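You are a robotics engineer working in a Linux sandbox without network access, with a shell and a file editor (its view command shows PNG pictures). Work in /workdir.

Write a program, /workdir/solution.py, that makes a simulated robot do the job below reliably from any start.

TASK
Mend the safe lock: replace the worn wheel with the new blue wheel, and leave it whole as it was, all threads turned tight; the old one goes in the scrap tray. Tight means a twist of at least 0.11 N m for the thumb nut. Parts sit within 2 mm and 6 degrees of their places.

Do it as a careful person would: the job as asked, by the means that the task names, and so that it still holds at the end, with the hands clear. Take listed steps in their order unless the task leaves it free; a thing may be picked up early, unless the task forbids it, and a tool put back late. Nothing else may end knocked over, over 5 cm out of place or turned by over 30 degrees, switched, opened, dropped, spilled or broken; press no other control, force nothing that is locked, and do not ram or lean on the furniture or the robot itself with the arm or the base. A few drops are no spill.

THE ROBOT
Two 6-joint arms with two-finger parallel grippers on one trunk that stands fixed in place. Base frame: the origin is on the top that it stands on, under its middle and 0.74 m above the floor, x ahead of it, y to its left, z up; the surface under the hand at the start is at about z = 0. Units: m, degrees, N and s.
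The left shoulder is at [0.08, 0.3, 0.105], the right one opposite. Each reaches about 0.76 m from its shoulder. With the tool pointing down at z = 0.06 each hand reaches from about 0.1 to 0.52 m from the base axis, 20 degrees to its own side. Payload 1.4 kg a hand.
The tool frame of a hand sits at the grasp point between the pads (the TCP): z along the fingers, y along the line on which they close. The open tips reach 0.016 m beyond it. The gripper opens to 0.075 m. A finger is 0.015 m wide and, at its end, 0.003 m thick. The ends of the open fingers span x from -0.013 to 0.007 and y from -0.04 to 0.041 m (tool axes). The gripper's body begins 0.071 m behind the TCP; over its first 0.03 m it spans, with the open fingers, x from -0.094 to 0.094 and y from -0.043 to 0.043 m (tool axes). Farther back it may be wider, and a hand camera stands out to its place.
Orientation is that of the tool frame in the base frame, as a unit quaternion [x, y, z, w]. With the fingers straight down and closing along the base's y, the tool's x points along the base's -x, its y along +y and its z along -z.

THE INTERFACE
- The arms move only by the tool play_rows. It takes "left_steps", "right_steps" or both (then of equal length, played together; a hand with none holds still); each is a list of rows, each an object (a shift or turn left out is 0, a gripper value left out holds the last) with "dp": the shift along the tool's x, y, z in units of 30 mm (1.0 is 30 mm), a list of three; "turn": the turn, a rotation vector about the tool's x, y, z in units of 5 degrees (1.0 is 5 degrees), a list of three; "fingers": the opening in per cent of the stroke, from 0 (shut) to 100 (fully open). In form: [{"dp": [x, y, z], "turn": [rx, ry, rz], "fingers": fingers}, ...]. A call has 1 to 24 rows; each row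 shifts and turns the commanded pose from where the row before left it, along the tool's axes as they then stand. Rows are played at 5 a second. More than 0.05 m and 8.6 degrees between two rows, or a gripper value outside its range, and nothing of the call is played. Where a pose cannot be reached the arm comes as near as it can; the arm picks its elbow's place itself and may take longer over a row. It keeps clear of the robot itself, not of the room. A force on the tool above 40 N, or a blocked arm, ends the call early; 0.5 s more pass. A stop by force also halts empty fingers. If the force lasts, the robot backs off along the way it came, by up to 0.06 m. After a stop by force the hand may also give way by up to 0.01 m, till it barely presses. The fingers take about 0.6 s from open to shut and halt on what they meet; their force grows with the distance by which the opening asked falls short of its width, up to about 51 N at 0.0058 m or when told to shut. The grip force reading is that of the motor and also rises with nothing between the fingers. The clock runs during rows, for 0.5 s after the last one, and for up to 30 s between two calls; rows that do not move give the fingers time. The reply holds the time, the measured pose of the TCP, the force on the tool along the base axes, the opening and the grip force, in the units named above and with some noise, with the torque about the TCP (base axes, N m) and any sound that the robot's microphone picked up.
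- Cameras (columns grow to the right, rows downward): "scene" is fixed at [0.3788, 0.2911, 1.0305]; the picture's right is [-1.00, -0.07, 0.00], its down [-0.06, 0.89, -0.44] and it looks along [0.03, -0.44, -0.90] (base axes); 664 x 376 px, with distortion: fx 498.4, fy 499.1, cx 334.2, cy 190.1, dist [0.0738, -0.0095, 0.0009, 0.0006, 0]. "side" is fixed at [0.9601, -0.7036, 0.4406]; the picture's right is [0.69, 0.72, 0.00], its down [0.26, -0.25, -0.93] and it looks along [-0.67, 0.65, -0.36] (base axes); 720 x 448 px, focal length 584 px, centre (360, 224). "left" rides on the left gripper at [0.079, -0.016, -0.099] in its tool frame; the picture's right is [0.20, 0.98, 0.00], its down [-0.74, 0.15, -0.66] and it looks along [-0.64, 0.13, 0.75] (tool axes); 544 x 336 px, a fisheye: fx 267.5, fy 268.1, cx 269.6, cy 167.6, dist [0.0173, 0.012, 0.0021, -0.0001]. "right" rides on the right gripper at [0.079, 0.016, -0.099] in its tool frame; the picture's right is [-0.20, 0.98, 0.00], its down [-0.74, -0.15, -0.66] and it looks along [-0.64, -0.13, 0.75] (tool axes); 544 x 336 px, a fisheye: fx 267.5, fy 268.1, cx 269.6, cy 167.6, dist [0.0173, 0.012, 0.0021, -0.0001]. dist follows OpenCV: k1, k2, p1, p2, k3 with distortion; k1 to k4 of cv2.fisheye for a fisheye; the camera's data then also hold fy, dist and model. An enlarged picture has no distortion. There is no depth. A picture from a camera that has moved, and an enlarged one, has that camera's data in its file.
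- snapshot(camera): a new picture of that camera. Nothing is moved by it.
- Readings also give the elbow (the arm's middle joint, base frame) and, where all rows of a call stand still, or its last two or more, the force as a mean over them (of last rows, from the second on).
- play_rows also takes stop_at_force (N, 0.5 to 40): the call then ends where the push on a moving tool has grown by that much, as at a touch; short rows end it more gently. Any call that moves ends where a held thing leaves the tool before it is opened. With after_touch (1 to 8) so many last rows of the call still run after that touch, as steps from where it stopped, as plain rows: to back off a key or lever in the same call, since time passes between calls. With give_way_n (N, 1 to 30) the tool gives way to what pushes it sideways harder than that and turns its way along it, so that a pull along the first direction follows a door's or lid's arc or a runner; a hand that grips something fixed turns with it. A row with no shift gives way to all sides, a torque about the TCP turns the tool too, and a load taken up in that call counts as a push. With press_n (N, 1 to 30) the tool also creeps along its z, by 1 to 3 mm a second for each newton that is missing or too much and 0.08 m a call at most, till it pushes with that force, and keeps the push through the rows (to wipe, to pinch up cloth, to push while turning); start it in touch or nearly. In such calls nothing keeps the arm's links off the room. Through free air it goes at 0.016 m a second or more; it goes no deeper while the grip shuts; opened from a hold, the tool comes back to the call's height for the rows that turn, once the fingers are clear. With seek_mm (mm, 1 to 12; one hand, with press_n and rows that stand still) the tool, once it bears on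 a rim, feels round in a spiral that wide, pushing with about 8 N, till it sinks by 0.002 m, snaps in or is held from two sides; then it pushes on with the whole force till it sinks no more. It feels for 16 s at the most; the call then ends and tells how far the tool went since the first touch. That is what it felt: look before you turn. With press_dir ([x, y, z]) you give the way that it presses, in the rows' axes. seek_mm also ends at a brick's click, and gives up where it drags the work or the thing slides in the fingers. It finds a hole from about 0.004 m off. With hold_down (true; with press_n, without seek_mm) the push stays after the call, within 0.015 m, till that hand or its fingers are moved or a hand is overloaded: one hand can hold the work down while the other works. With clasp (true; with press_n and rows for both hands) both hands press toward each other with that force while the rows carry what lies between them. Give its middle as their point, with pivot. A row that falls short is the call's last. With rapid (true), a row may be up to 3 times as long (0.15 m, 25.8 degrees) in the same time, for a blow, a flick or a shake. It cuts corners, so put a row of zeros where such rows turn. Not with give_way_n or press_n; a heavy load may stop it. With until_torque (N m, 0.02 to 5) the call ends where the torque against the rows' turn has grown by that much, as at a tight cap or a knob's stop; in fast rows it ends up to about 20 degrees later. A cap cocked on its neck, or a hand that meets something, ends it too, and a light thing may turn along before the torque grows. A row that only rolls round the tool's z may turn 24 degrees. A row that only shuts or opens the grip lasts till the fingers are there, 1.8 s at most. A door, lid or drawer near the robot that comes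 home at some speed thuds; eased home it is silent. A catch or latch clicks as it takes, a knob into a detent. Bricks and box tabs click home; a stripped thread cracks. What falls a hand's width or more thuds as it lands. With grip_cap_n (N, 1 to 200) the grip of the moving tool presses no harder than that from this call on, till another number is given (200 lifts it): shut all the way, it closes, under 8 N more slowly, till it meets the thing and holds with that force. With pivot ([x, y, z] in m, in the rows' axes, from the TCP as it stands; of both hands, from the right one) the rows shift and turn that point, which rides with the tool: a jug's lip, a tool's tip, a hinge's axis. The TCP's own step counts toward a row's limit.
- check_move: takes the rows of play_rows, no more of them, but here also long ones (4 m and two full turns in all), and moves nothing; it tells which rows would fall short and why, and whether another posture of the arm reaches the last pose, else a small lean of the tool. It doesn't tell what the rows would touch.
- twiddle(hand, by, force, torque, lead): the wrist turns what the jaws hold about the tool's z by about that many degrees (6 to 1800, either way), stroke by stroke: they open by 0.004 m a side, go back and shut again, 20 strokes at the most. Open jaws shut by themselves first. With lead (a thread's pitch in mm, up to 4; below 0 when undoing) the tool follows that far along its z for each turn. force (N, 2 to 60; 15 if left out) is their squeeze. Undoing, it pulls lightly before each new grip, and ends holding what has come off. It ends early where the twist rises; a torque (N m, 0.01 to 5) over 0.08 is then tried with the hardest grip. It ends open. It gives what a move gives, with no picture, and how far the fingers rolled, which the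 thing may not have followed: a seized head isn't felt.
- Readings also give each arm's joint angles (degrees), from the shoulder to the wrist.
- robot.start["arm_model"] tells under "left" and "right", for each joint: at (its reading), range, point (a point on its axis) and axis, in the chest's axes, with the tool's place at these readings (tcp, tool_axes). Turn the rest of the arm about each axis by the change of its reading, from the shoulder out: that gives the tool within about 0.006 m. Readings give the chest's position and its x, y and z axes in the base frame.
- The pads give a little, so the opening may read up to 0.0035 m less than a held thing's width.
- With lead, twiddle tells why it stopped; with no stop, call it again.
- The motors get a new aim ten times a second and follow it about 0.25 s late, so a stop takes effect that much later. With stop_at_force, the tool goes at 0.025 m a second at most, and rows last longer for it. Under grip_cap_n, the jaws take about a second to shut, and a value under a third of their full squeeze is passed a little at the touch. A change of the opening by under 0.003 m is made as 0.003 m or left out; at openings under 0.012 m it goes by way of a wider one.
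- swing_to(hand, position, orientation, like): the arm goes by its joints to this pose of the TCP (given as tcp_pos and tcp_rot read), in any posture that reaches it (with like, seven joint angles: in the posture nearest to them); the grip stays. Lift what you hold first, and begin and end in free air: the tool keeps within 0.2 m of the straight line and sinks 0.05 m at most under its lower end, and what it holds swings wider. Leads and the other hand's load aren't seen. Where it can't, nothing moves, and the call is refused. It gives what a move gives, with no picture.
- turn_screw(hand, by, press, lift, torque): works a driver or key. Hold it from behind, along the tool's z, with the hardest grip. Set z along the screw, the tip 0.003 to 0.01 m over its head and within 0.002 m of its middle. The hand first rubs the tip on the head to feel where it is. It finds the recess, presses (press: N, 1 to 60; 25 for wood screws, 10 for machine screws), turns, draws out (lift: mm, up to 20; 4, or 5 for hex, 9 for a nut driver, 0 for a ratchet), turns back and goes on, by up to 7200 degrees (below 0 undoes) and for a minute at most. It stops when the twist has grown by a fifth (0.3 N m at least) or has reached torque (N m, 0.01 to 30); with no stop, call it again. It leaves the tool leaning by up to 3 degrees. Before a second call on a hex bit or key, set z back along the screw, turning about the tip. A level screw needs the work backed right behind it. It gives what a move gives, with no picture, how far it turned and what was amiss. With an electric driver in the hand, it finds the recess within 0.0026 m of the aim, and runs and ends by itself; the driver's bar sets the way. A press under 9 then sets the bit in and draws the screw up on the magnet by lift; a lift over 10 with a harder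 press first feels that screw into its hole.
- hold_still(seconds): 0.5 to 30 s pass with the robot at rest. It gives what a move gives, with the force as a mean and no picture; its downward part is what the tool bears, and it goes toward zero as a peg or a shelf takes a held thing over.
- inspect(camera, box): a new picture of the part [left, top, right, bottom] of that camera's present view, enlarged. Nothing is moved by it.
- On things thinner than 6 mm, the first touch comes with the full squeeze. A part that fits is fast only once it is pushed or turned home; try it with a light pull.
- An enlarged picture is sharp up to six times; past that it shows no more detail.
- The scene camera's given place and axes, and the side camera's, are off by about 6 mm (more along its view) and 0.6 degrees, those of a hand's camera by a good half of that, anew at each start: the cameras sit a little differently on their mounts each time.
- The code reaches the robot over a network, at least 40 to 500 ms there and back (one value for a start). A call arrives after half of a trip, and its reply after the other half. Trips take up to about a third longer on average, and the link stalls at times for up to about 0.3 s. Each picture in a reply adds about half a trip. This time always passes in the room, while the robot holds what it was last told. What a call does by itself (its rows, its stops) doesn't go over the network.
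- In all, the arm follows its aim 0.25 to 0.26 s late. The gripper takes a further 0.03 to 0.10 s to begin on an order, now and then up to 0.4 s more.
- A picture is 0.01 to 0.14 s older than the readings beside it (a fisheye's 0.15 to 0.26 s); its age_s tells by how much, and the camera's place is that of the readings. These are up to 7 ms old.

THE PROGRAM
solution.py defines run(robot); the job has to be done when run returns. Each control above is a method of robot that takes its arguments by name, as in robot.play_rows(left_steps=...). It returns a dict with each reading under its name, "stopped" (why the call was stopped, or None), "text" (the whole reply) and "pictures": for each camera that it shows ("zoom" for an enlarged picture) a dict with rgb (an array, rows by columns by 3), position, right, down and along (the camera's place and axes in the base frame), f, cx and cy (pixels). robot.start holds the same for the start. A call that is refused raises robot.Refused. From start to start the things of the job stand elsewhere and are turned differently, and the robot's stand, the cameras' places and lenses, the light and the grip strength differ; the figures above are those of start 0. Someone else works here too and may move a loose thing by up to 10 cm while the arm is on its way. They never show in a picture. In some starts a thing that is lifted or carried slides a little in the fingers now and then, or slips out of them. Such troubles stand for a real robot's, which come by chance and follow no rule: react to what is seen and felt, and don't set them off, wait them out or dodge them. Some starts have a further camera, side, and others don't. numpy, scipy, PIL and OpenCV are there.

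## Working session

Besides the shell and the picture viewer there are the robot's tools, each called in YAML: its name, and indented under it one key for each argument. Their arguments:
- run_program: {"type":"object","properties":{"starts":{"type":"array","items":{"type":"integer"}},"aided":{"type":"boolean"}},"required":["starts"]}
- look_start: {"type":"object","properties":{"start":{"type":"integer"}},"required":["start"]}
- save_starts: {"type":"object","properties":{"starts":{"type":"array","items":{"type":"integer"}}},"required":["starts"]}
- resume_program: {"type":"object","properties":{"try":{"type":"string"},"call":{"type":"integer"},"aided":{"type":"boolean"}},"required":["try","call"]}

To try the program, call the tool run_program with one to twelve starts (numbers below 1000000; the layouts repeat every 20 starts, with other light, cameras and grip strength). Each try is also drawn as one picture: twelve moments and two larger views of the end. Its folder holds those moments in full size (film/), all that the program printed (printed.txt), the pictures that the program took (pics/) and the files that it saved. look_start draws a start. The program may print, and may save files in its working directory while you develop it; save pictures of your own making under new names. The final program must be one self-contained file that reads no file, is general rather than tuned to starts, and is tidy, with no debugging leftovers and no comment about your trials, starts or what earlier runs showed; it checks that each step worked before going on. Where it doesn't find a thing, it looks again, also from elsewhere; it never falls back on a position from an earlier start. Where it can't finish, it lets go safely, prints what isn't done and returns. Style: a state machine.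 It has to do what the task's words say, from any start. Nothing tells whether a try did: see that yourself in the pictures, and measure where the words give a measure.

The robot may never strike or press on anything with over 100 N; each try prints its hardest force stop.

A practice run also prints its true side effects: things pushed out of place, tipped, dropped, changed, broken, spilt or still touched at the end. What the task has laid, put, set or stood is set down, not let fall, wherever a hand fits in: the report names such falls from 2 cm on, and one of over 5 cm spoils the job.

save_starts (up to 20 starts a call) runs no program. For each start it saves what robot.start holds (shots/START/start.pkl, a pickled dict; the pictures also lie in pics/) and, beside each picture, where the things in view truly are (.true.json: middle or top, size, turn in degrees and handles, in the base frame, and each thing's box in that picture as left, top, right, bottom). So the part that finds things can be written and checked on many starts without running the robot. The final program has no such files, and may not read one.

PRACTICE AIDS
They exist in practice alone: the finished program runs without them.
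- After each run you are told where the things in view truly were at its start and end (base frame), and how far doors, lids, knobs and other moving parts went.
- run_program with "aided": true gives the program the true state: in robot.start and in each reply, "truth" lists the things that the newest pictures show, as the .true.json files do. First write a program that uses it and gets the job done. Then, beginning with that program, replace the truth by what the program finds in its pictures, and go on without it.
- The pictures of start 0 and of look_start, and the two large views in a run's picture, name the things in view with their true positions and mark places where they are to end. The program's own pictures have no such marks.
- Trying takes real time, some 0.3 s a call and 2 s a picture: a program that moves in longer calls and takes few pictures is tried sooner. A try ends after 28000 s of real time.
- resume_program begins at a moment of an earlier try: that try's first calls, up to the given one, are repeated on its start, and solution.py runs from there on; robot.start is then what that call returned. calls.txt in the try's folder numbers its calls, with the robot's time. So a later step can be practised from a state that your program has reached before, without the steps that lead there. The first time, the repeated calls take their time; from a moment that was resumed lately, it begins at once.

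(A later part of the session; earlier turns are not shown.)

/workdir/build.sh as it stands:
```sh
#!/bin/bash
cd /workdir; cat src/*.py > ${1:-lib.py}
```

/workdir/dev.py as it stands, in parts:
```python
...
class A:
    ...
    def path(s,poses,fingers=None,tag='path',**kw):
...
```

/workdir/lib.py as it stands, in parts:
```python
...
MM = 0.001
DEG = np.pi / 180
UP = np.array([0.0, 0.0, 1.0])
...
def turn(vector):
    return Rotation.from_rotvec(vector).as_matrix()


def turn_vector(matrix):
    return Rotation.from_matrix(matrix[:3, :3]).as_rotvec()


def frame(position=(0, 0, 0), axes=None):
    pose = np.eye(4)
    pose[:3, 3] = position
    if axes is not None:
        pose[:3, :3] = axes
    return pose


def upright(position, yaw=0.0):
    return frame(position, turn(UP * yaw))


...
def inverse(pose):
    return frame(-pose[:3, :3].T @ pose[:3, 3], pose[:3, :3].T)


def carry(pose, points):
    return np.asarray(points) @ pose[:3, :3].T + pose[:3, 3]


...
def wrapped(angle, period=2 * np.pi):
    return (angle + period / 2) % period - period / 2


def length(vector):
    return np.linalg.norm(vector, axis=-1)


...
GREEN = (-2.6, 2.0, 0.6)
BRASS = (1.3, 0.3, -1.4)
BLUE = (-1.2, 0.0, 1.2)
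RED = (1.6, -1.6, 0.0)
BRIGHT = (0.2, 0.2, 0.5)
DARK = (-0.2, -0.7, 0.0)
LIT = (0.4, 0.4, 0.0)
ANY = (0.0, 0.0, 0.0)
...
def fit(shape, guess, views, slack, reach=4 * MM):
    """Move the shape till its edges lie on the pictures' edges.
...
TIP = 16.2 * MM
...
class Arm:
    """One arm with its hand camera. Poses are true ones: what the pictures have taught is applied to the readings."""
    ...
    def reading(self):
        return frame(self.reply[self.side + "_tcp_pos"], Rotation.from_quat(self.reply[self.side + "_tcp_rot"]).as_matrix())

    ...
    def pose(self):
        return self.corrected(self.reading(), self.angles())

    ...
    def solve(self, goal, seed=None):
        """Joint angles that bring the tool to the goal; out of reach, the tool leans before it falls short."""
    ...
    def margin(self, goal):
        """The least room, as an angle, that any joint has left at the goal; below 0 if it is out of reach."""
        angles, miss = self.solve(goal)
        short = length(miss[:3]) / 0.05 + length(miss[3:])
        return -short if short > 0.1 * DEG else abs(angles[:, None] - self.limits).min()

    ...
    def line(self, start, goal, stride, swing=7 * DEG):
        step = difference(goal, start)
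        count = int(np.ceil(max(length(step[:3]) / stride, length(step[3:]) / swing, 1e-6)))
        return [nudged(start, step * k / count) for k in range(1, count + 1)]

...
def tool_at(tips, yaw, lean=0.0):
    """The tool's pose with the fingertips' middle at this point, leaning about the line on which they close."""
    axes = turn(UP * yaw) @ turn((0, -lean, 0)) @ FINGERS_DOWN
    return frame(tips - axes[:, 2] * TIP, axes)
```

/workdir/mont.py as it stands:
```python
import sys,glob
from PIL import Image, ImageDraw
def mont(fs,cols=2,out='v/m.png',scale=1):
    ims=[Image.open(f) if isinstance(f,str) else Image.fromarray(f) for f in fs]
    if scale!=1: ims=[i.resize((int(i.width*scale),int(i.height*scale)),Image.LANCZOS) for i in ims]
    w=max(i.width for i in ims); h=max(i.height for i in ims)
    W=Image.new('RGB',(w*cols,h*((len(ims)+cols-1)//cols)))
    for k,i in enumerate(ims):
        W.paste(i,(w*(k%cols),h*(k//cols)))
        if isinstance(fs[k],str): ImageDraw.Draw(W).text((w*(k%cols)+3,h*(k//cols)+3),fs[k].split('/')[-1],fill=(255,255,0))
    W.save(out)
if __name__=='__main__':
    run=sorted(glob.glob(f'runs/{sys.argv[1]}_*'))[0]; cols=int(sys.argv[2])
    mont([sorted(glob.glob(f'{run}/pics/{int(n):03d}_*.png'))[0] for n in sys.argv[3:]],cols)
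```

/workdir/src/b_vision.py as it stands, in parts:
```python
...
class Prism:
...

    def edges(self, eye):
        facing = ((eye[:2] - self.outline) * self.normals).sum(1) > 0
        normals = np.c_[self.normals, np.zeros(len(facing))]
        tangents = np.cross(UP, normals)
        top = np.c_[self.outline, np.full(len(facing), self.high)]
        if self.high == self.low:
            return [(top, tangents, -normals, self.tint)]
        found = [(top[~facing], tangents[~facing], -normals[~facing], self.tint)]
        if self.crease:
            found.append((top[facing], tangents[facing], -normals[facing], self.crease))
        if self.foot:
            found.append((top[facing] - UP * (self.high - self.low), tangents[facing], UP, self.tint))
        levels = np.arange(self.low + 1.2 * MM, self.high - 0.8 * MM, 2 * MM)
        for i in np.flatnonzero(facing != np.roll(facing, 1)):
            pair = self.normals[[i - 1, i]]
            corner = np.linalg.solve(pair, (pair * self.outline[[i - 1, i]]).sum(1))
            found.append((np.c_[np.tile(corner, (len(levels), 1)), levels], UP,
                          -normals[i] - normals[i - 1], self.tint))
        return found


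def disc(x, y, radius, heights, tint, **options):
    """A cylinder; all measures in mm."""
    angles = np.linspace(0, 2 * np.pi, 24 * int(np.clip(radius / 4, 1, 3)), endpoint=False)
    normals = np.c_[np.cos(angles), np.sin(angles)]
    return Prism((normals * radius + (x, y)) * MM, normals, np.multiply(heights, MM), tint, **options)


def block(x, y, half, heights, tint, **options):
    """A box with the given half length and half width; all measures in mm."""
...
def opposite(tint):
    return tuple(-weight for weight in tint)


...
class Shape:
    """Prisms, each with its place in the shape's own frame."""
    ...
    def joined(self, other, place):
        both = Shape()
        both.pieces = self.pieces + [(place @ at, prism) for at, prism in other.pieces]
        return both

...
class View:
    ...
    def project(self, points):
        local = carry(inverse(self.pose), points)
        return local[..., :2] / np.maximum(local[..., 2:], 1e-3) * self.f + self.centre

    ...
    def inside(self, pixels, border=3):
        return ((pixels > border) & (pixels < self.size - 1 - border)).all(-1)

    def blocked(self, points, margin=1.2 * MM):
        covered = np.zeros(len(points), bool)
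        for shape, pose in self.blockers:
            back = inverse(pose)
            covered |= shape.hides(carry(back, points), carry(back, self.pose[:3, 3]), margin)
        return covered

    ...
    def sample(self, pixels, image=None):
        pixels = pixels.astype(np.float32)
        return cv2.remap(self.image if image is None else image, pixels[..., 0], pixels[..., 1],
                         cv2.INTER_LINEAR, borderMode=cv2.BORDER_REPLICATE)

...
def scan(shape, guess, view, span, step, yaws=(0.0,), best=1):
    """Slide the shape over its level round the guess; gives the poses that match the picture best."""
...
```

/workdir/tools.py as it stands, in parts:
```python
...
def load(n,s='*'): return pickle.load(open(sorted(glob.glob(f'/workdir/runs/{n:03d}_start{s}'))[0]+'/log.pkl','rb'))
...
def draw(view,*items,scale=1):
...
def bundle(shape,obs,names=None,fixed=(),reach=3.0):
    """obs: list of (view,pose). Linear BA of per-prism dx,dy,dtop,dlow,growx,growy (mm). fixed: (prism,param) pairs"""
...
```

View /workdir/v/m.png

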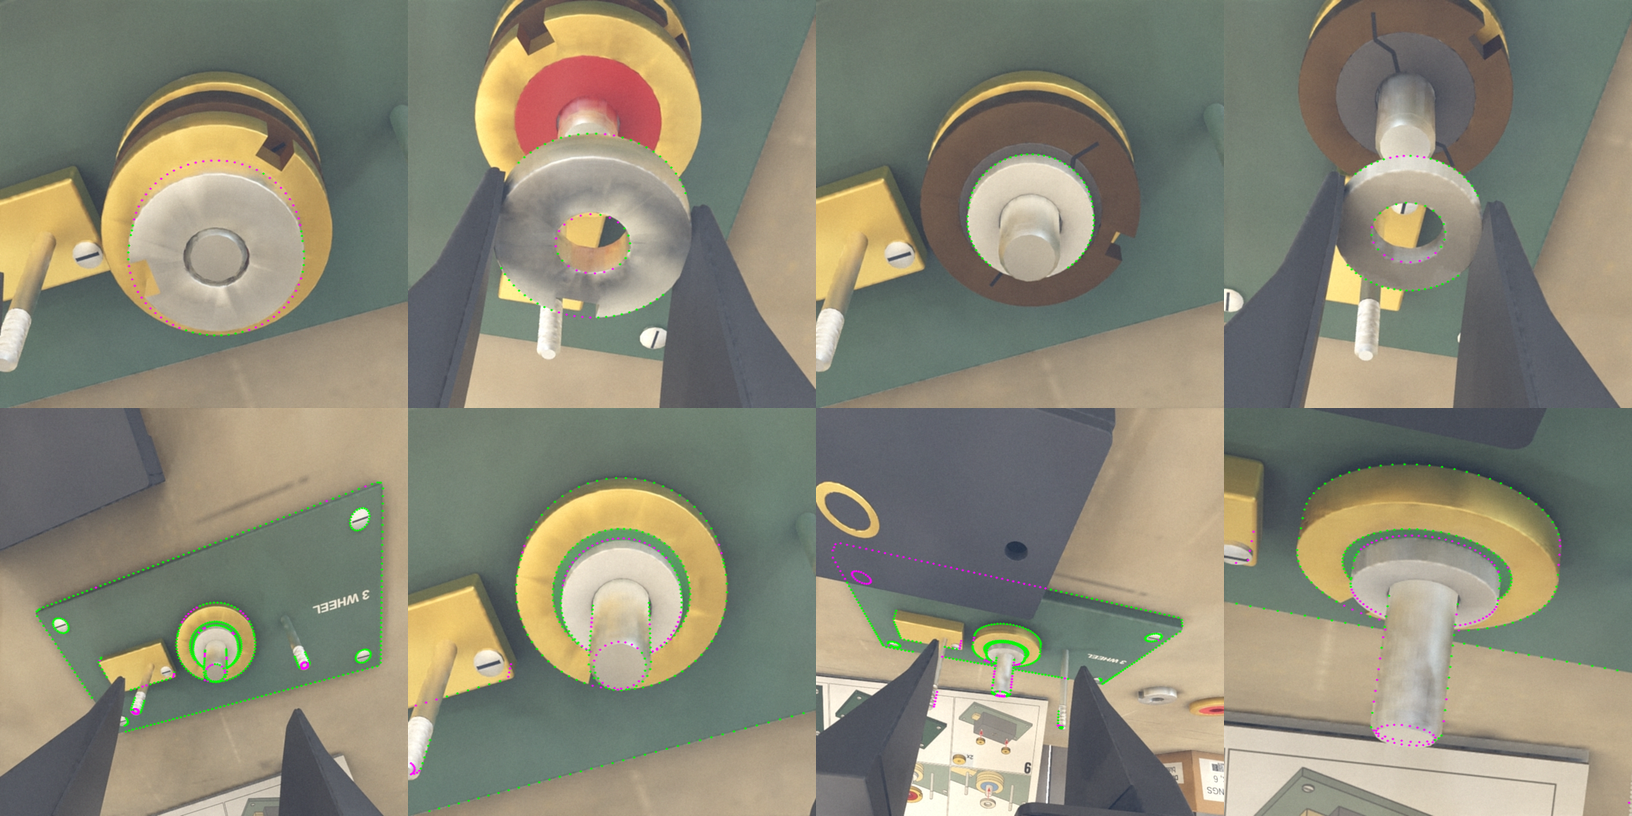

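```bash
cd /workdir && cat > t5.py <<'EOF'
from tools import *
log=load(15); L=log[0]['L']
def circ(r,z,t,x=0): return disc(x,0,r,(z,z),t)
ims=[]
for r,lo,hi in ((17,0,8),(16.9,.4,7.8),(16.8,.3,7.9)):
  s=Shape(disc(0,0,r,(lo,hi),ANY,crease=ANY),circ(6.4,8,ANY)); obs=[]
  for l in log:
    v=l['view']
    if l['tag']=='in_cam': g=L@frame((0,0,.04))
    elif l['tag']=='hand_cam': g=upright(carry(l['tool'],(0,0,TIP)))
    elif l['tag']=='bench_cam': g=upright((.361,.239,0))
    else: continue
    g2=scan(s,g,v,.006,.0005)[0]
    m=fit(s,g2,[v],(3,3,3,.5,.5,.01),2*MM); print(r,l['tag'],round(m.share,2),m.count,(m.pose[:3,3]-g[:3,3])/MM,m.spread[:3]); obs.append((v,m.pose))
  bundle(s,obs,fixed=[(0,0),(0,1),(0,2),(0,4)])
  if r==17: ims+=[draw(v,(s,p),scale=2)[200:950,150:900] for v,p in obs[4:6]]
mont(ims,2)
EOF
rm -f v/m.png; python3 t5.py
```

```text
17 in_cam 0.71 95 [ 0.07 -0.13 -0.97] [0.16 0.04 0.24]
17 in_cam 0.74 99 [ 0.19 -0.08 -0.77] [0.07 0.17 0.27]
17 in_cam 0.74 99 [ 0.31  0.21 -0.82] [0.13 0.14 0.28]
17 in_cam 0.39 53 [ 0.03 -0.21 -0.32] [0.09 0.56 0.19]
17 hand_cam 0.78 78 [ 0.28 -2.18 -2.68] [0.06 0.17 0.22]
17 bench_cam 0.81 108 [-0.55  0.92 -3.13] [0.04 0.14 0.2 ]
0 at [-0.  0.  8.] r 17.0  d: low=+0.68
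1 at [-0. -0.  8.] r 6.4  d: x=+0.06 y=+0.01 top=-0.06 gx=-0.01
16.9 in_cam 0.76 101 [0.01 0.31 0.01] [0.15 0.04 0.23]
16.9 in_cam 0.76 101 [-0.24  0.08  0.24] [0.06 0.16 0.26]
16.9 in_cam 0.77 102 [-0.03 -0.07  0.18] [0.12 0.13 0.27]
16.9 in_cam 0.44 59 [ 0.82  0.07 -0.4 ] [0.08 0.44 0.17]
16.9 hand_cam 0.75 74 [-0.   -0.87 -0.86] [0.06 0.18 0.24]
16.9 bench_cam 0.94 125 [-0.63  1.31 -2.26] [0.04 0.11 0.17]
0 at [-0.  -0.   7.8] r 16.9  d: low=+0.14
1 at [-0. -0.  8.] r 6.4  d: x=+0.06 y=+0.01 top=-0.25 gx=-0.05
16.8 in_cam 0.72 96 [-0.07  0.78  0.77] [0.16 0.04 0.23]
16.8 in_cam 0.77 102 [-0.61  0.22  0.91] [0.06 0.16 0.26]
16.8 in_cam 0.75 100 [-0.35 -0.33  0.87] [0.12 0.14 0.28]
16.8 in_cam 0.34 46 [ 0.33 -0.   -0.21] [0.08 0.46 0.17]
16.8 hand_cam 0.83 82 [-0.   -0.73 -0.73] [0.06 0.17 0.23]
16.8 bench_cam 0.92 122 [-0.72  1.75 -1.58] [0.04 0.12 0.18]
0 at [-0.  -0.   7.9] r 16.8  d: low=+0.38
1 at [-0. -0.  8.] r 6.4  d: x=+0.06 y=+0.01 top=-0.15 gx=-0.08
```

View /workdir/v/m.png

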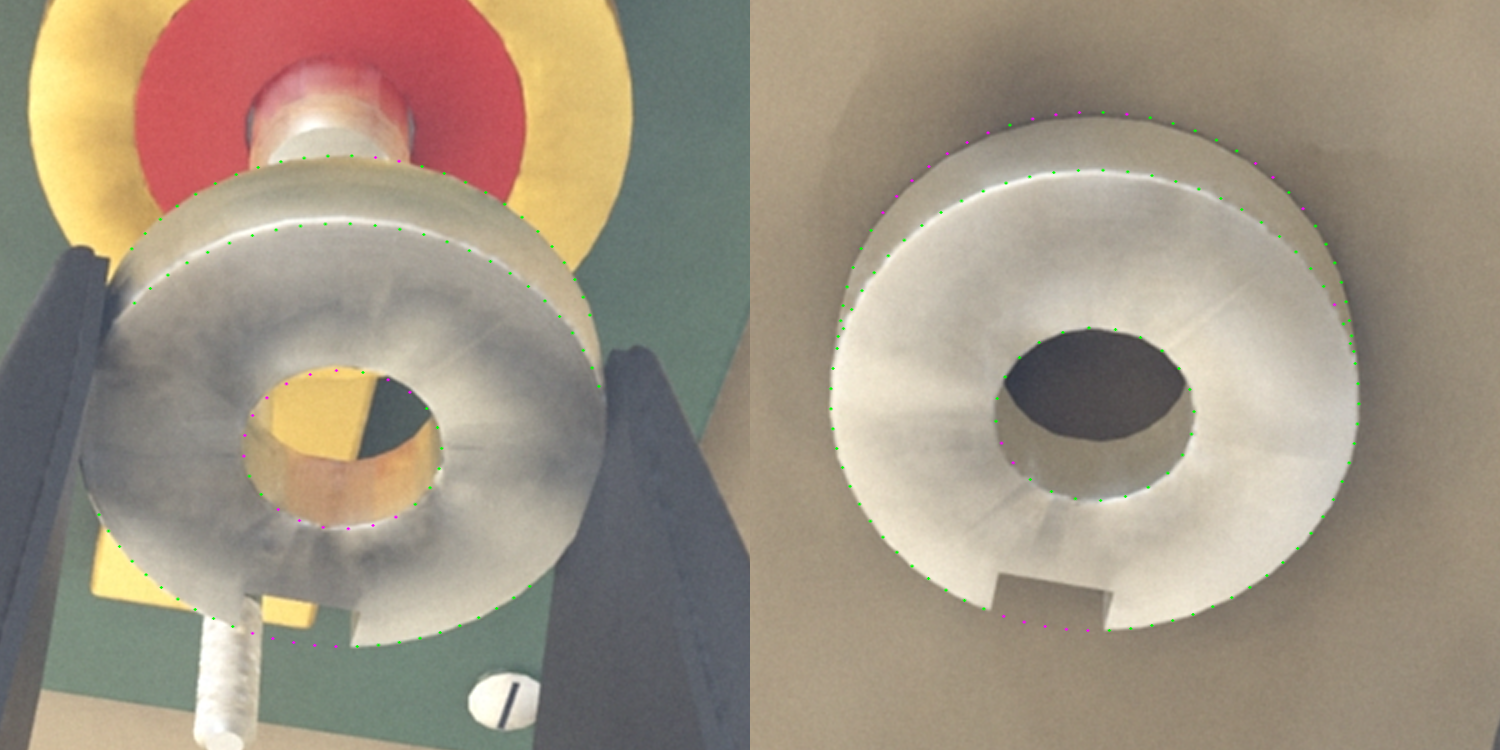

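```bash
cd /workdir
python3 - <<'EOF'
import json,glob,pickle,numpy as np
for s in range(20):
    seen={}
    for f in glob.glob(f'shots/{s}/pics/*.true.json'):
        d=json.load(open(f)); d=d if isinstance(d,list) else d.get('things',d)
        for t in d:
            if 'centre' in t and 'nut' not in t['name']: seen[t['name']]=(t['centre'][0],t['centre'][1],int(t['yaw']))
    st=pickle.load(open(f'shots/{s}/start.pkl','rb'))
    print(s,' '.join(f"{k[:4]}{v}".replace(' ','') for k,v in sorted(seen.items())),np.round(st['left_tcp_pos'],2),np.round(st['right_tcp_pos'],2),'side' in st['pictures'])
EOF
cat > solution.py <<'EOF'
import sys; sys.path.insert(0,'/workdir')
from dbg import *
def run(robot):
    a=Arm(robot,'left')
    def ok(g):
        st=inverse(a.reading())@g
        r=robot.check_move(left_steps=[{"dp":(st[:3,3]/.03).tolist(),"turn":(turn_vector(st)/(5*DEG)).tolist()}])
        return r
    for h in (-90,-45,0):
        for r in (.13,.15,.17,.19):
            b=-45*DEG; g=tool_at((.06+r*np.cos(b),.3+r*np.sin(b),.002),b+h*DEG); q=ok(g); print(h,r,round(a.margin(g)/DEG,1),(a.solve(g)[0]/DEG).round(),q['left hand would fall short'])
    print(q['text'])
    for h in (0,-90,-170):
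        for x in (.06,.08,.10,.12,.14,.16):
            g=tool_at((x,.05,.012),h*DEG); q=ok(g); print('pole',h,x,round(a.margin(g)/DEG,1),q['left hand would fall short'])
EOF
```

```text
0 blue(0.15,-0.1,0) leaf(0.374,0.134,-8) lock(0.37,-0.05,0) scra(0.67,-0.08,0) [0.4  0.29 0.12] [ 0.4  -0.29  0.12] True
1 blue(0.25,0.3,-90) dial(0.66,0.56,-89) leaf(0.554,-0.043,-80) lock(0.3,0.08,-90) relo(0.66,-0.42,-90) scra(0.27,-0.22,-90) [0.39 0.29 0.12] [ 0.4  -0.29  0.12] True
2 blue(0.25,0.301,-95) dial(0.66,0.56,-89) leaf(0.515,0.112,-70) lock(0.3,0.08,-90) relo(0.66,-0.42,-90) scra(0.27,-0.22,-90) [0.31 0.3  0.13] [ 0.4  -0.3   0.12] True
3 blue(0.25,0.3,-90) dial(0.66,0.56,-89) leaf(0.581,0.097,-89) lock(0.3,0.08,-90) relo(0.66,-0.42,-90) scra(0.27,-0.22,-90) [0.39 0.29 0.12] [ 0.4  -0.3   0.12] True
4 blue(0.25,0.3,-90) dial(0.66,0.56,-89) leaf(0.504,0.157,-85) lock(0.3,0.08,-90) relo(0.66,-0.42,-90) scra(0.27,-0.22,-90) [0.39 0.22 0.13] [ 0.4  -0.29  0.12] True
5 blue(0.25,0.3,-90) dial(0.66,0.56,-89) leaf(0.497,0.198,-84) lock(0.3,0.08,-90) relo(0.66,-0.42,-90) scra(0.27,-0.22,-90) [0.39 0.22 0.13] [ 0.39 -0.29  0.13] True
6 blue(0.1,-0.05,0) leaf(0.434,0.201,14) lock(0.32,0.0,0) scra(0.62,-0.03,0) [0.31 0.3  0.13] [ 0.4  -0.29  0.12] True
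7 blue(0.25,0.3,-90) dial(0.66,0.56,-89) leaf(0.568,0.126,-74) lock(0.3,0.08,-90) relo(0.66,-0.42,-90) scra(0.27,-0.22,-90) [0.4  0.29 0.11] [ 0.4  -0.29  0.12] True
8 blue(0.25,0.3,-90) dial(0.66,0.56,-89) leaf(0.532,0.163,-99) lock(0.3,0.08,-90) relo(0.66,-0.42,-90) scra(0.27,-0.22,-90) [0.4  0.29 0.12] [ 0.4  -0.29  0.12] True
9 blue(0.25,0.3,-90) dial(0.66,0.56,-89) leaf(0.626,0.044,-93) lock(0.3,0.08,-90) relo(0.66,-0.42,-90) scra(0.27,-0.22,-90) [0.4  0.3  0.12] [ 0.4  -0.3   0.12] True
10 blue(0.25,0.3,-90) dial(0.66,0.56,-89) leaf(0.618,0.025,-99) lock(0.3,0.08,-90) relo(0.66,-0.42,-90) scra(0.27,-0.22,-90) [0.4  0.29 0.11] [ 0.4  -0.29  0.12] True
11 blue(0.25,0.3,-90) dial(0.66,0.56,-89) leaf(0.537,0.128,-72) lock(0.3,0.08,-90) relo(0.66,-0.42,-90) scra(0.27,-0.22,-90) [0.31 0.29 0.12] [ 0.4  -0.3   0.12] True
12 blue(0.25,0.3,-90) dial(0.66,0.56,-89) leaf(0.573,0.1,-71) lock(0.3,0.08,-90) relo(0.66,-0.42,-90) scra(0.27,-0.22,-90) [0.4  0.29 0.12] [ 0.4  -0.29  0.12] True
13 blue(0.25,0.3,-90) dial(0.66,0.56,-89) leaf(0.596,0.127,-95) lock(0.3,0.08,-90) relo(0.66,-0.42,-90) scra(0.27,-0.22,-90) [0.4  0.29 0.12] [ 0.4  -0.3   0.12] True
14 blue(0.25,0.3,-90) dial(0.66,0.56,-89) leaf(0.504,0.192,-76) lock(0.3,0.08,-90) relo(0.66,-0.42,-90) scra(0.27,-0.22,-90) [0.31 0.3  0.12] [ 0.4  -0.3   0.12] True
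15 blue(0.53,0.389,-135) leaf(0.626,0.041,-155) lock(0.41,0.198,-135) relo(0.311,-0.41,-135) scra(0.177,0.007,-135) [0.4  0.29 0.12] [ 0.4  -0.29  0.12] True
16 blue(0.53,0.389,-135) leaf(0.593,0.109,-143) lock(0.41,0.198,-135) relo(0.311,-0.41,-135) scra(0.177,0.007,-135) [0.4  0.3  0.12] [ 0.4  -0.29  0.12] True
17 blue(0.25,0.3,-90) dial(0.66,0.56,-89) leaf(0.632,-0.017,-85) lock(0.3,0.08,-90) relo(0.66,-0.42,-90) scra(0.27,-0.22,-90) [0.4  0.3  0.12] [ 0.4  -0.29  0.12] True
18 blue(0.25,0.3,-90) dial(0.66,0.56,-89) leaf(0.557,0.072,-85) lock(0.3,0.08,-90) relo(0.66,-0.42,-90) scra(0.27,-0.22,-90) [0.4  0.29 0.11] [ 0.4  -0.29  0.12] True
19 blue(0.25,0.3,-90) dial(0.66,0.56,-89) leaf(0.584,0.025,-94) lock(0.3,0.08,-90) relo(0.66,-0.42,-90) scra(0.27,-0.22,-90) [0.4  0.29 0.12] [ 0.4  -0.29  0.12] True
```

run_program:
  starts: [1]

```text
start 1: the program crashed; ended at 0 s after 2 calls; force stops 0; side effects: none; picture: runs/016_start1/film.png
truly, at the start (base frame, m): blue wheel middle [0.25, 0.3, 0.016], turned -90.0 degrees; lock hood middle [0.3, 0.08, 0.03], turned -90.0 degrees; thumb nut middle [0.3, 0.122, 0.058], turned -90.0 degrees; thumb nut middle [0.3, 0.038, 0.058], turned -90.0 degrees; scrap top [0.27, -0.22, 0.004], turned -90.0 degrees; scrap tray middle [0.27, -0.22, 0.015], turned -90.0 degrees; leaflet middle [0.554, -0.043, 0.133], turned -80.0 degrees; relocker box middle [0.66, -0.42, 0.035], turned -90.0 degrees; dial ring box middle [0.66, 0.56, 0.055], turned -89.0 degrees
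truly, at the end (base frame, m): blue wheel middle [0.25, 0.3, 0.016], turned -90.0 degrees; lock hood middle [0.3, 0.08, 0.03], turned -90.0 degrees; thumb nut middle [0.3, 0.122, 0.058], turned -90.0 degrees; thumb nut middle [0.3, 0.038, 0.058], turned -90.0 degrees; scrap top [0.27, -0.22, 0.004], turned -90.0 degrees; scrap tray middle [0.27, -0.22, 0.015], turned -90.0 degrees; leaflet middle [0.554, -0.043, 0.133], turned -80.0 degrees; relocker box middle [0.66, -0.42, 0.035], turned -90.0 degrees; dial ring box middle [0.66, 0.56, 0.055], turned -89.0 degrees
-90 0.13 24.1 [ 64. -27. 150.  58.  90. -71.] row 1 (row 1: the arm would meet the robot's body; short by 0.021 m and 10.0 degrees; no clear posture reaches the last pose from here; it does with the tool turned by [21.0, 21.0, 0.0] degrees about the base axes)
Traceback (most recent call last):
  File "solution.py", line 11, in run
    b=-45*DEG; g=tool_at((.06+r*np.cos(b),.3+r*np.sin(b),.002),b+h*DEG); q=ok(g); print(h,r,round(a.margin(g)/DEG,1),(a.solve(g)[0]/DEG).round(),q['left hand would fall short'])
                                                                                                                                                 ~^^^^^^^^^^^^^^^^^^^^^^^^^^^^^^
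KeyError: 'left hand would fall short'
```

```bash
cd /workdir && cut -c1-250 runs/016_start1/printed.txt | head -16
```

```text
-90 0.13 24.1 [ 64. -27. 150.  58.  90. -71.] row 1 (row 1: the arm would meet the robot's body; short by 0.021 m and 10.0 degrees; no clear posture reaches the last pose from here; it does with the tool turned by [21.0, 21.0, 0.0] degrees about the 
Traceback (most recent call last):
  File "solution.py", line 11, in run
    b=-45*DEG; g=tool_at((.06+r*np.cos(b),.3+r*np.sin(b),.002),b+h*DEG); q=ok(g); print(h,r,round(a.margin(g)/DEG,1),(a.solve(g)[0]/DEG).round(),q['left hand would fall short'])
                                                                                                                                                 ~^^^^^^^^^^^^^^^^^^^^^^^^^^^^^^
KeyError: 'left hand would fall short'
```

```bash
cd /workdir && cat > solution.py <<'EOF'
import sys; sys.path.insert(0,'/workdir')
from dbg import *
def run(robot):
    a=Arm(robot,'left')
    def ok(g):
        st=inverse(a.reading())@g
        r=robot.check_move(left_steps=[{"dp":(st[:3,3]/.03).tolist(),"turn":(turn_vector(st)/(5*DEG)).tolist()}])
        t=r.get('left hand would fall short'); 
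        return '.' if not t else 'B' if 'body' in t else 'x'
    for z in (.002,.08):
      for h in (-110,-90,-45,0,45,90):
        b=-45*DEG
        print(z,h,''.join(ok(tool_at((.06+r*np.cos(b),.3+r*np.sin(b),z),b+h*DEG)) for r in (.13,.15,.17,.19,.21,.23)))
    for y in (.05,0):
      for h in (0,-45,-90,-135,-170):
        print('pole',y,h,''.join(ok(tool_at((x,y,.012),h*DEG)) for x in (.04,.06,.08,.10,.12,.14,.16,.18)))
    st=inverse(a.reading())@tool_at((.3,.2,.1),0); r=robot.check_move(left_steps=[{"dp":(st[:3,3]/.03).tolist(),"turn":(turn_vector(st)/(5*DEG)).tolist()}]); print(r['text'],list(r))
EOF
```

```text
(no output)
```

run_program:
  starts: [1]
  aided: true

```text
start 1: the program ran to its end; ended at 17 s after 153 calls; force stops 0; side effects: none; picture: runs/017_start1/film.png
truly, at the start (base frame, m): blue wheel middle [0.25, 0.3, 0.016], turned -90.0 degrees; lock hood middle [0.3, 0.08, 0.03], turned -90.0 degrees; thumb nut middle [0.3, 0.122, 0.058], turned -90.0 degrees; thumb nut middle [0.3, 0.038, 0.058], turned -90.0 degrees; scrap top [0.27, -0.22, 0.004], turned -90.0 degrees; scrap tray middle [0.27, -0.22, 0.015], turned -90.0 degrees; leaflet middle [0.554, -0.043, 0.133], turned -80.0 degrees; relocker box middle [0.66, -0.42, 0.035], turned -90.0 degrees; dial ring box middle [0.66, 0.56, 0.055], turned -89.0 degrees
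truly, at the end (base frame, m): blue wheel middle [0.25, 0.3, 0.016], turned -90.0 degrees; lock hood middle [0.3, 0.08, 0.03], turned -90.0 degrees; thumb nut middle [0.3, 0.122, 0.058], turned -90.0 degrees; thumb nut middle [0.3, 0.038, 0.058], turned -90.0 degrees; scrap top [0.27, -0.22, 0.004], turned -90.0 degrees; scrap tray middle [0.27, -0.22, 0.015], turned -90.0 degrees; leaflet middle [0.554, -0.043, 0.133], turned -80.0 degrees; relocker box middle [0.66, -0.42, 0.035], turned -90.0 degrees; dial ring box middle [0.66, 0.56, 0.055], turned -89.0 degrees
0.002 -110 BB....
0.002 -90 B.....
0.002 -45 B.....
0.002 0 BB....
0.002 45 ......
0.002 90 ......
0.08 -110 ......
0.08 -90 ......
0.08 -45 ......
0.08 0 ......
0.08 45 ......
0.08 90 ......
pole 0.05 0 B.B.....
pole 0.05 -45 BBB.....
pole 0.05 -90 BBB.....
pole 0.05 -135 BBBBB...
pole 0.05 -170 BBBB....
pole 0 0 BBBB....
pole 0 -45 BBB.....
pole 0 -90 BBB.....
pole 0 -135 BBBBB...
pole 0 -170 BBBBB...
every row is in reach ['stopped', 'text', 'every row is in reach', 'truth', 'pictures']
```

```bash
cd /workdir
rm -f v/m.png; ls shots/0/pics | head -20; python3 - <<'EOF'
from mont import mont
import glob
mont([sorted(glob.glob(f'shots/{s}/pics/*scene.png'))[0] for s in (0,6,15,16,4,5,2,9,14)],3,scale=.85)
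EOF
```

```text
000_left.json
000_left.png
000_left.true.json
000_right.json
000_right.png
000_right.true.json
000_scene.json
000_scene.png
000_scene.true.json
000_side.json
000_side.png
000_side.true.json
```

View /workdir/v/m.png

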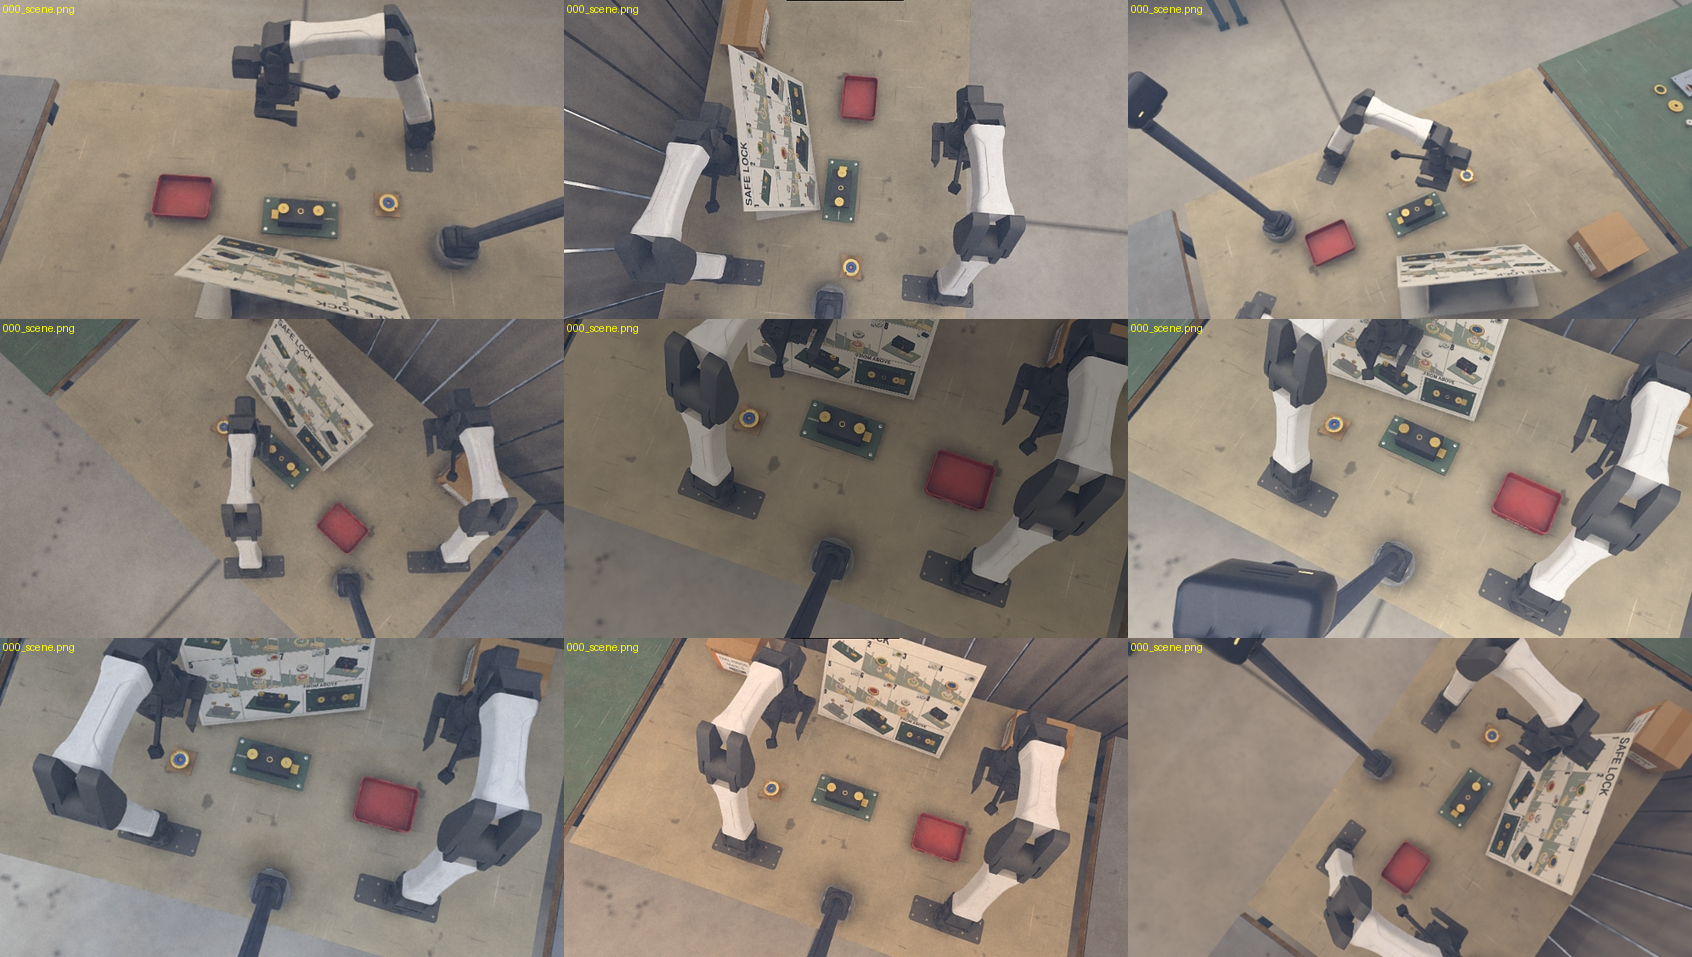

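```bash
cd /workdir
cat > src/c_models.py <<'EOF'

# ---------------------------------------------------------------- the things of the job

def mark(x, y, radius, height, tint):
    return disc(x, y, radius, (height, height), tint)


def wheel(body, face):
    return Shape(disc(0, 0, 23, (0.1, 7), body), mark(0, 0, 15, 7, face), mark(0, 0, 6.4, 7, ANY))


class Part:
    """A loose part. Its frame lies at its foot. Measures are given in mm.

    hold: how far over its foot the fingertips take it; seat: its place in the lock;
    entry: the height of its foot at which its hole meets the post or stud; notch: the notch's width and depth.
    """

    def __init__(self, name, shape, width, height, hold, seat, entry, notch=None):
        self.name, self.shape = name, shape
        self.width, self.height, self.hold, self.entry = np.multiply((width, height, hold, entry), MM)
        self.seat = frame(np.multiply(seat, MM))
        self.notch = None if notch is None else np.multiply(notch, MM)


LOCK_BASE = Shape(block(0, 0, (94.85, 47.75), (0, 7.8), GREEN),
                  *(mark(x, y, 4.45, 9.3, BRIGHT) for x in (-84, 84) for y in (-37, 37)),
                  block(51.7, 0, (20.2, 11.8), (8, 16), BRASS, foot=False),
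                  disc(0, 0, 23, (10.4, 17.3), BRASS), mark(0, 0, 15, 17.3, GREEN), disc(0, 0, 13, (17.5, 21.5), ANY),
                  disc(0, 0, 6, (21.5, 46.4), ANY, foot=False), disc(0, 0, 5, (46.4, 48), None),
                  *(disc(x, 0, 2.5, (8, 52), None) for x in (-42, 42)),
                  *(disc(x, 0, 2.5, (52, 63.5), BRIGHT, foot=False) for x in (-42, 42)))
NUT_SHAPE = Shape(disc(0, 0, 12.5, (4.2, 12.7), BRASS, crease=LIT), disc(0, 0, 7, (0, 4.2), None))
HOOD_SHAPE = Shape(block(0, 0, (53.9, 28.9), (0, 43.85), DARK, foot=False),
                   mark(0, 0, 7, 44.3, BRASS), mark(0, 0, 4.9, 44.3, opposite(BRASS)))

NUTS = [Part("thumb nut", NUT_SHAPE, 25, 12.7, 4, (x, 0, 52), 65) for x in (-42, 42)]
HOOD = Part("hood", HOOD_SHAPE, 58, 44, 20, (0, 0, 8), 24)
CAM = Part("drive cam", Shape(disc(0, 0, 16.9, (0.5, 7.8), ANY, crease=ANY), mark(0, 0, 6.4, 7.8, ANY)),
           34, 7.8, 2.2, (0, 0, 40), 48, (7.5, 4))
RED_WHEEL = Part("red wheel", wheel(BRASS, RED), 46, 7, 1.5, (0, 0, 32.9), 48, (6.5, 5.5))
SPACER = Part("spacer", Shape(disc(0, 0, 13, (0, 4), ANY), mark(0, 0, 6.4, 4, ANY)), 26, 4, 0.7, (0, 0, 28.9), 48)
WORN_WHEEL = Part("worn wheel", wheel(DARK, BLUE), 46, 7, 1.2, (0, 0, 21.6), 48, (6.5, 5.5))
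NEW_WHEEL = Part("blue wheel", wheel(BRASS, BLUE), 46, 7, 1.5, (0, 0, 21.6), 48, (6.5, 5.5))

PLATE = LOCK_BASE
LOCK = LOCK_BASE.joined(HOOD_SHAPE, HOOD.seat).joined(NUT_SHAPE, NUTS[0].seat).joined(NUT_SHAPE, NUTS[1].seat)
EOF
./build.sh; cat > t6.py <<'EOF'
from tools import *
log=load(15); L=log[0]['L']
P={'cam':(.361,.239),'red':(.363,.308),'worn':(.295,.399)}
parts={'cam':CAM,'red':RED_WHEEL,'worn':WORN_WHEEL}
def rect(v,pose,h,half=.028,n=280):
    t=np.linspace(-half,half,n); X,Y=np.meshgrid(t,-t)
    return v.sample(v.project(carry(pose,np.stack([X,Y,X*0+h],-1)))).clip(0,255).astype(np.uint8)
ims=[]
for n,p in parts.items():
    for l in [l for l in log if l['tag'] in('in_'+n,'bench_'+n,'hand_'+n)]:
        v=l['view']; g=L@p.seat if l['tag'][0]=='i' else upright((*P[n],0),-90*DEG) if l['tag'][0]=='b' else upright(carry(l['tool'],(0,0,TIP)),-90*DEG)
        m=fit(p.shape,scan(p.shape,g,v,.006,.0005)[0],[v],(3,3,3,.5,.5,.01),2*MM); ims.append(rect(v,m.pose,p.height))
mont(ims,6)
EOF
rm -f v/m.png; python3 t6.py
```

```text
(no output)
```

View /workdir/v/m.png

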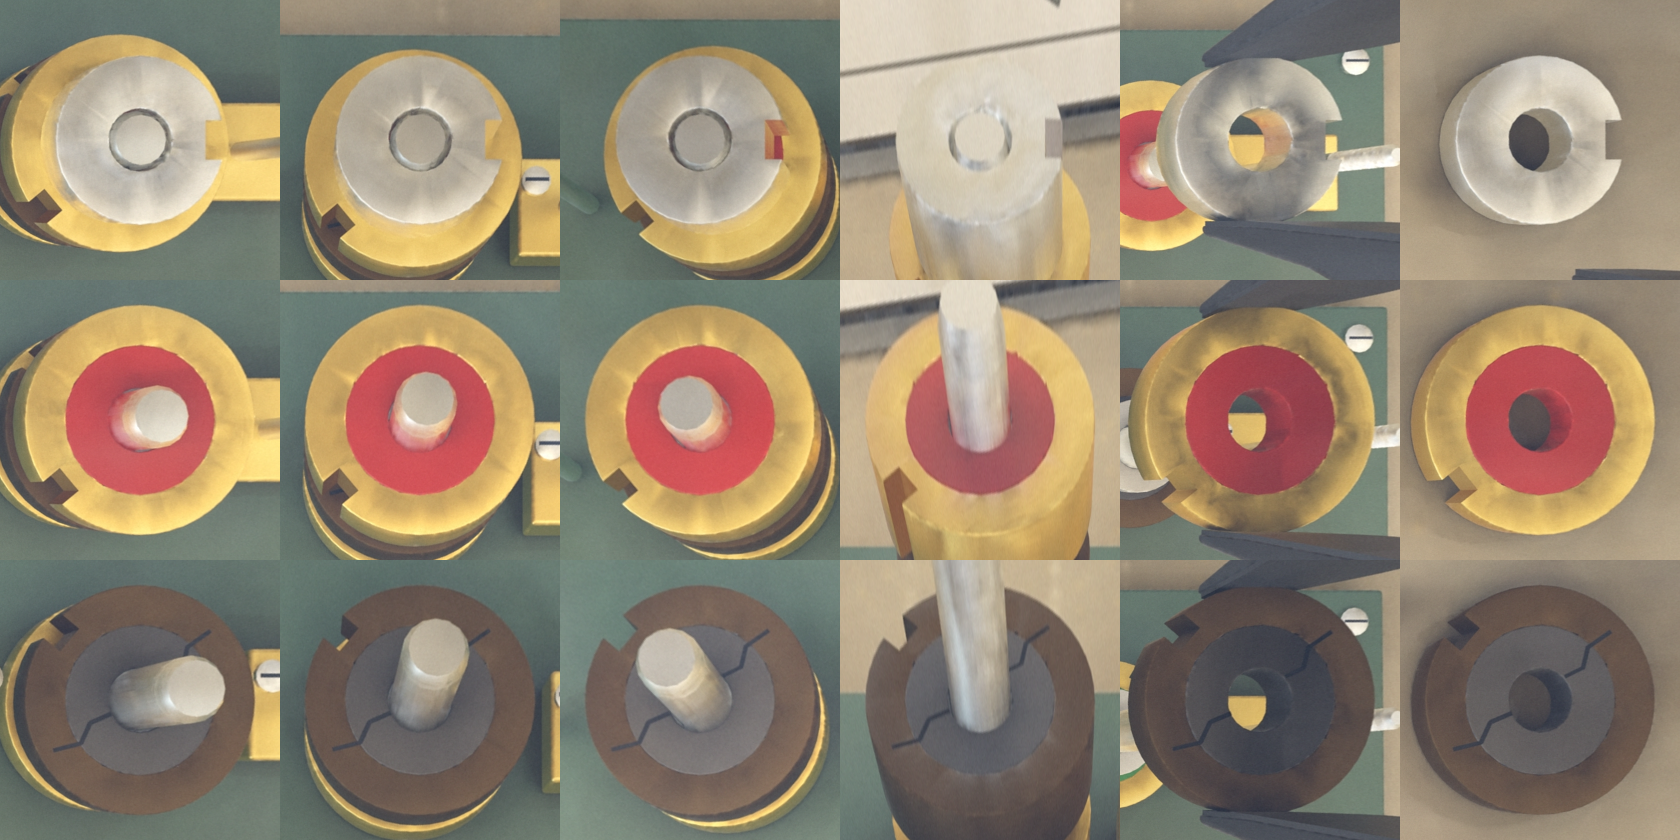

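```bash
cd /workdir
python3 - <<'EOF'
s=open('/workdir/src/c_models.py').read()
s=s.replace("(6.5, 5.5)","(5, 5)").replace("(7.5, 4)","(8, 4)")
open('/workdir/src/c_models.py','w').write(s)

s=open('/workdir/src/b_vision.py').read()
s=s.replace('''    def edges(self, eye):
        rows = []
''','''    def gap(self, points):
        """About how near the nearest of the points comes; below 0 if it is inside."""
        gaps = [(carry(inverse(at), points) @ prism.walls[:, :3].T - prism.walls[:, 3]).max(1).min()
                for at, prism in self.pieces if prism.walls is not None]
        return min(gaps)

    def edges(self, eye):
        rows = []
''')
s+='''

def find_notch(view, pose, radius, height, notch):
    """The angle, in the pose's own axes, at which a disc's rim has its notch, and how clearly that stands out."""
    half, floor, step = notch[0] / 2, radius - notch[1], 0.5 * MM
    deep, wide = np.linspace(floor + 0.8 * MM, radius - 1.2 * MM, 5), np.linspace(-0.7, 0.7, 5) * half
    pairs = [[(r, side * (half + out), height) for r in deep] for side in (-1, 1) for out in (-step, step)]
    pairs += [[(floor + out, y, height) for y in wide] for out in (step, -step)]
    angles = np.arange(0, 360, 0.5) * DEG
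    points = carry(pose, np.einsum("aij,nj->ani", turn(UP * angles[:, None]), np.reshape(pairs, (-1, 3))))
    tones = np.log(view.sample(view.project(points)) + 8).reshape(len(angles), 3, 2, 5, 3)
    seen = ~view.blocked(points.reshape(-1, 3), 0.5 * MM).reshape(len(angles), -1).any(1)
    sides = np.sqrt(np.minimum(length(tones[:, :, 0] - tones[:, :, 1]), 0.6).mean(2))
    scores = np.convolve(np.tile(sides.prod(1) * seen, 3), np.ones(3) / 3, "same")[len(angles):2 * len(angles)]
    best = angles[scores.argmax()]
    return best, scores.max() / (scores[abs(wrapped(angles - best)) > 30 * DEG].max() + 0.005)
'''
open('/workdir/src/b_vision.py','w').write(s)
EOF
./build.sh; cat > t6.py <<'EOF'
from tools import *
log=load(15); L=log[0]['L']
P={'cam':(.361,.239),'red':(.363,.308),'worn':(.295,.399)}
parts={'cam':CAM,'red':RED_WHEEL,'worn':WORN_WHEEL}
for n,p in parts.items():
    out=[]
    for l in [l for l in log if l['tag'] in('in_'+n,'bench_'+n,'hand_'+n,'o_'+n)]:
        v=l['view']; g=L@p.seat if l['tag'][0] in 'io' else upright((*P[n],0),-90*DEG) if l['tag'][0]=='b' else upright(carry(l['tool'],(0,0,TIP)),-90*DEG)
        m=fit(p.shape,scan(p.shape,g,v,.006,.0005)[0],[v],(3,3,3,.5,.5,.01),2*MM); a,c=find_notch(v,m.pose,p.width/2,p.height,p.notch); out.append(f"{l['tag'][0]}:{a/DEG:.1f}/{c:.1f}")
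    print(n,*out)
EOF
python3 t6.py
```

```text
cam o:0.0/10.1 i:0.0/13.2 o:0.5/4.3 i:0.0/8.6 o:0.5/11.2 i:359.5/13.1 o:3.5/6.6 i:1.0/17.2 h:0.0/3.9 b:359.5/15.0
red o:220.0/12.6 i:220.0/9.6 o:220.0/10.9 i:220.0/9.0 o:220.0/13.8 i:219.5/8.4 o:219.5/8.4 i:219.5/7.1 h:220.5/1.3 b:218.5/4.3
worn o:138.5/2.5 i:139.5/1.7 o:139.5/2.7 i:141.5/2.7 o:140.5/4.0 i:140.5/3.4 o:142.0/3.8 i:141.5/1.6 h:136.5/1.2 b:139.0/1.9
```

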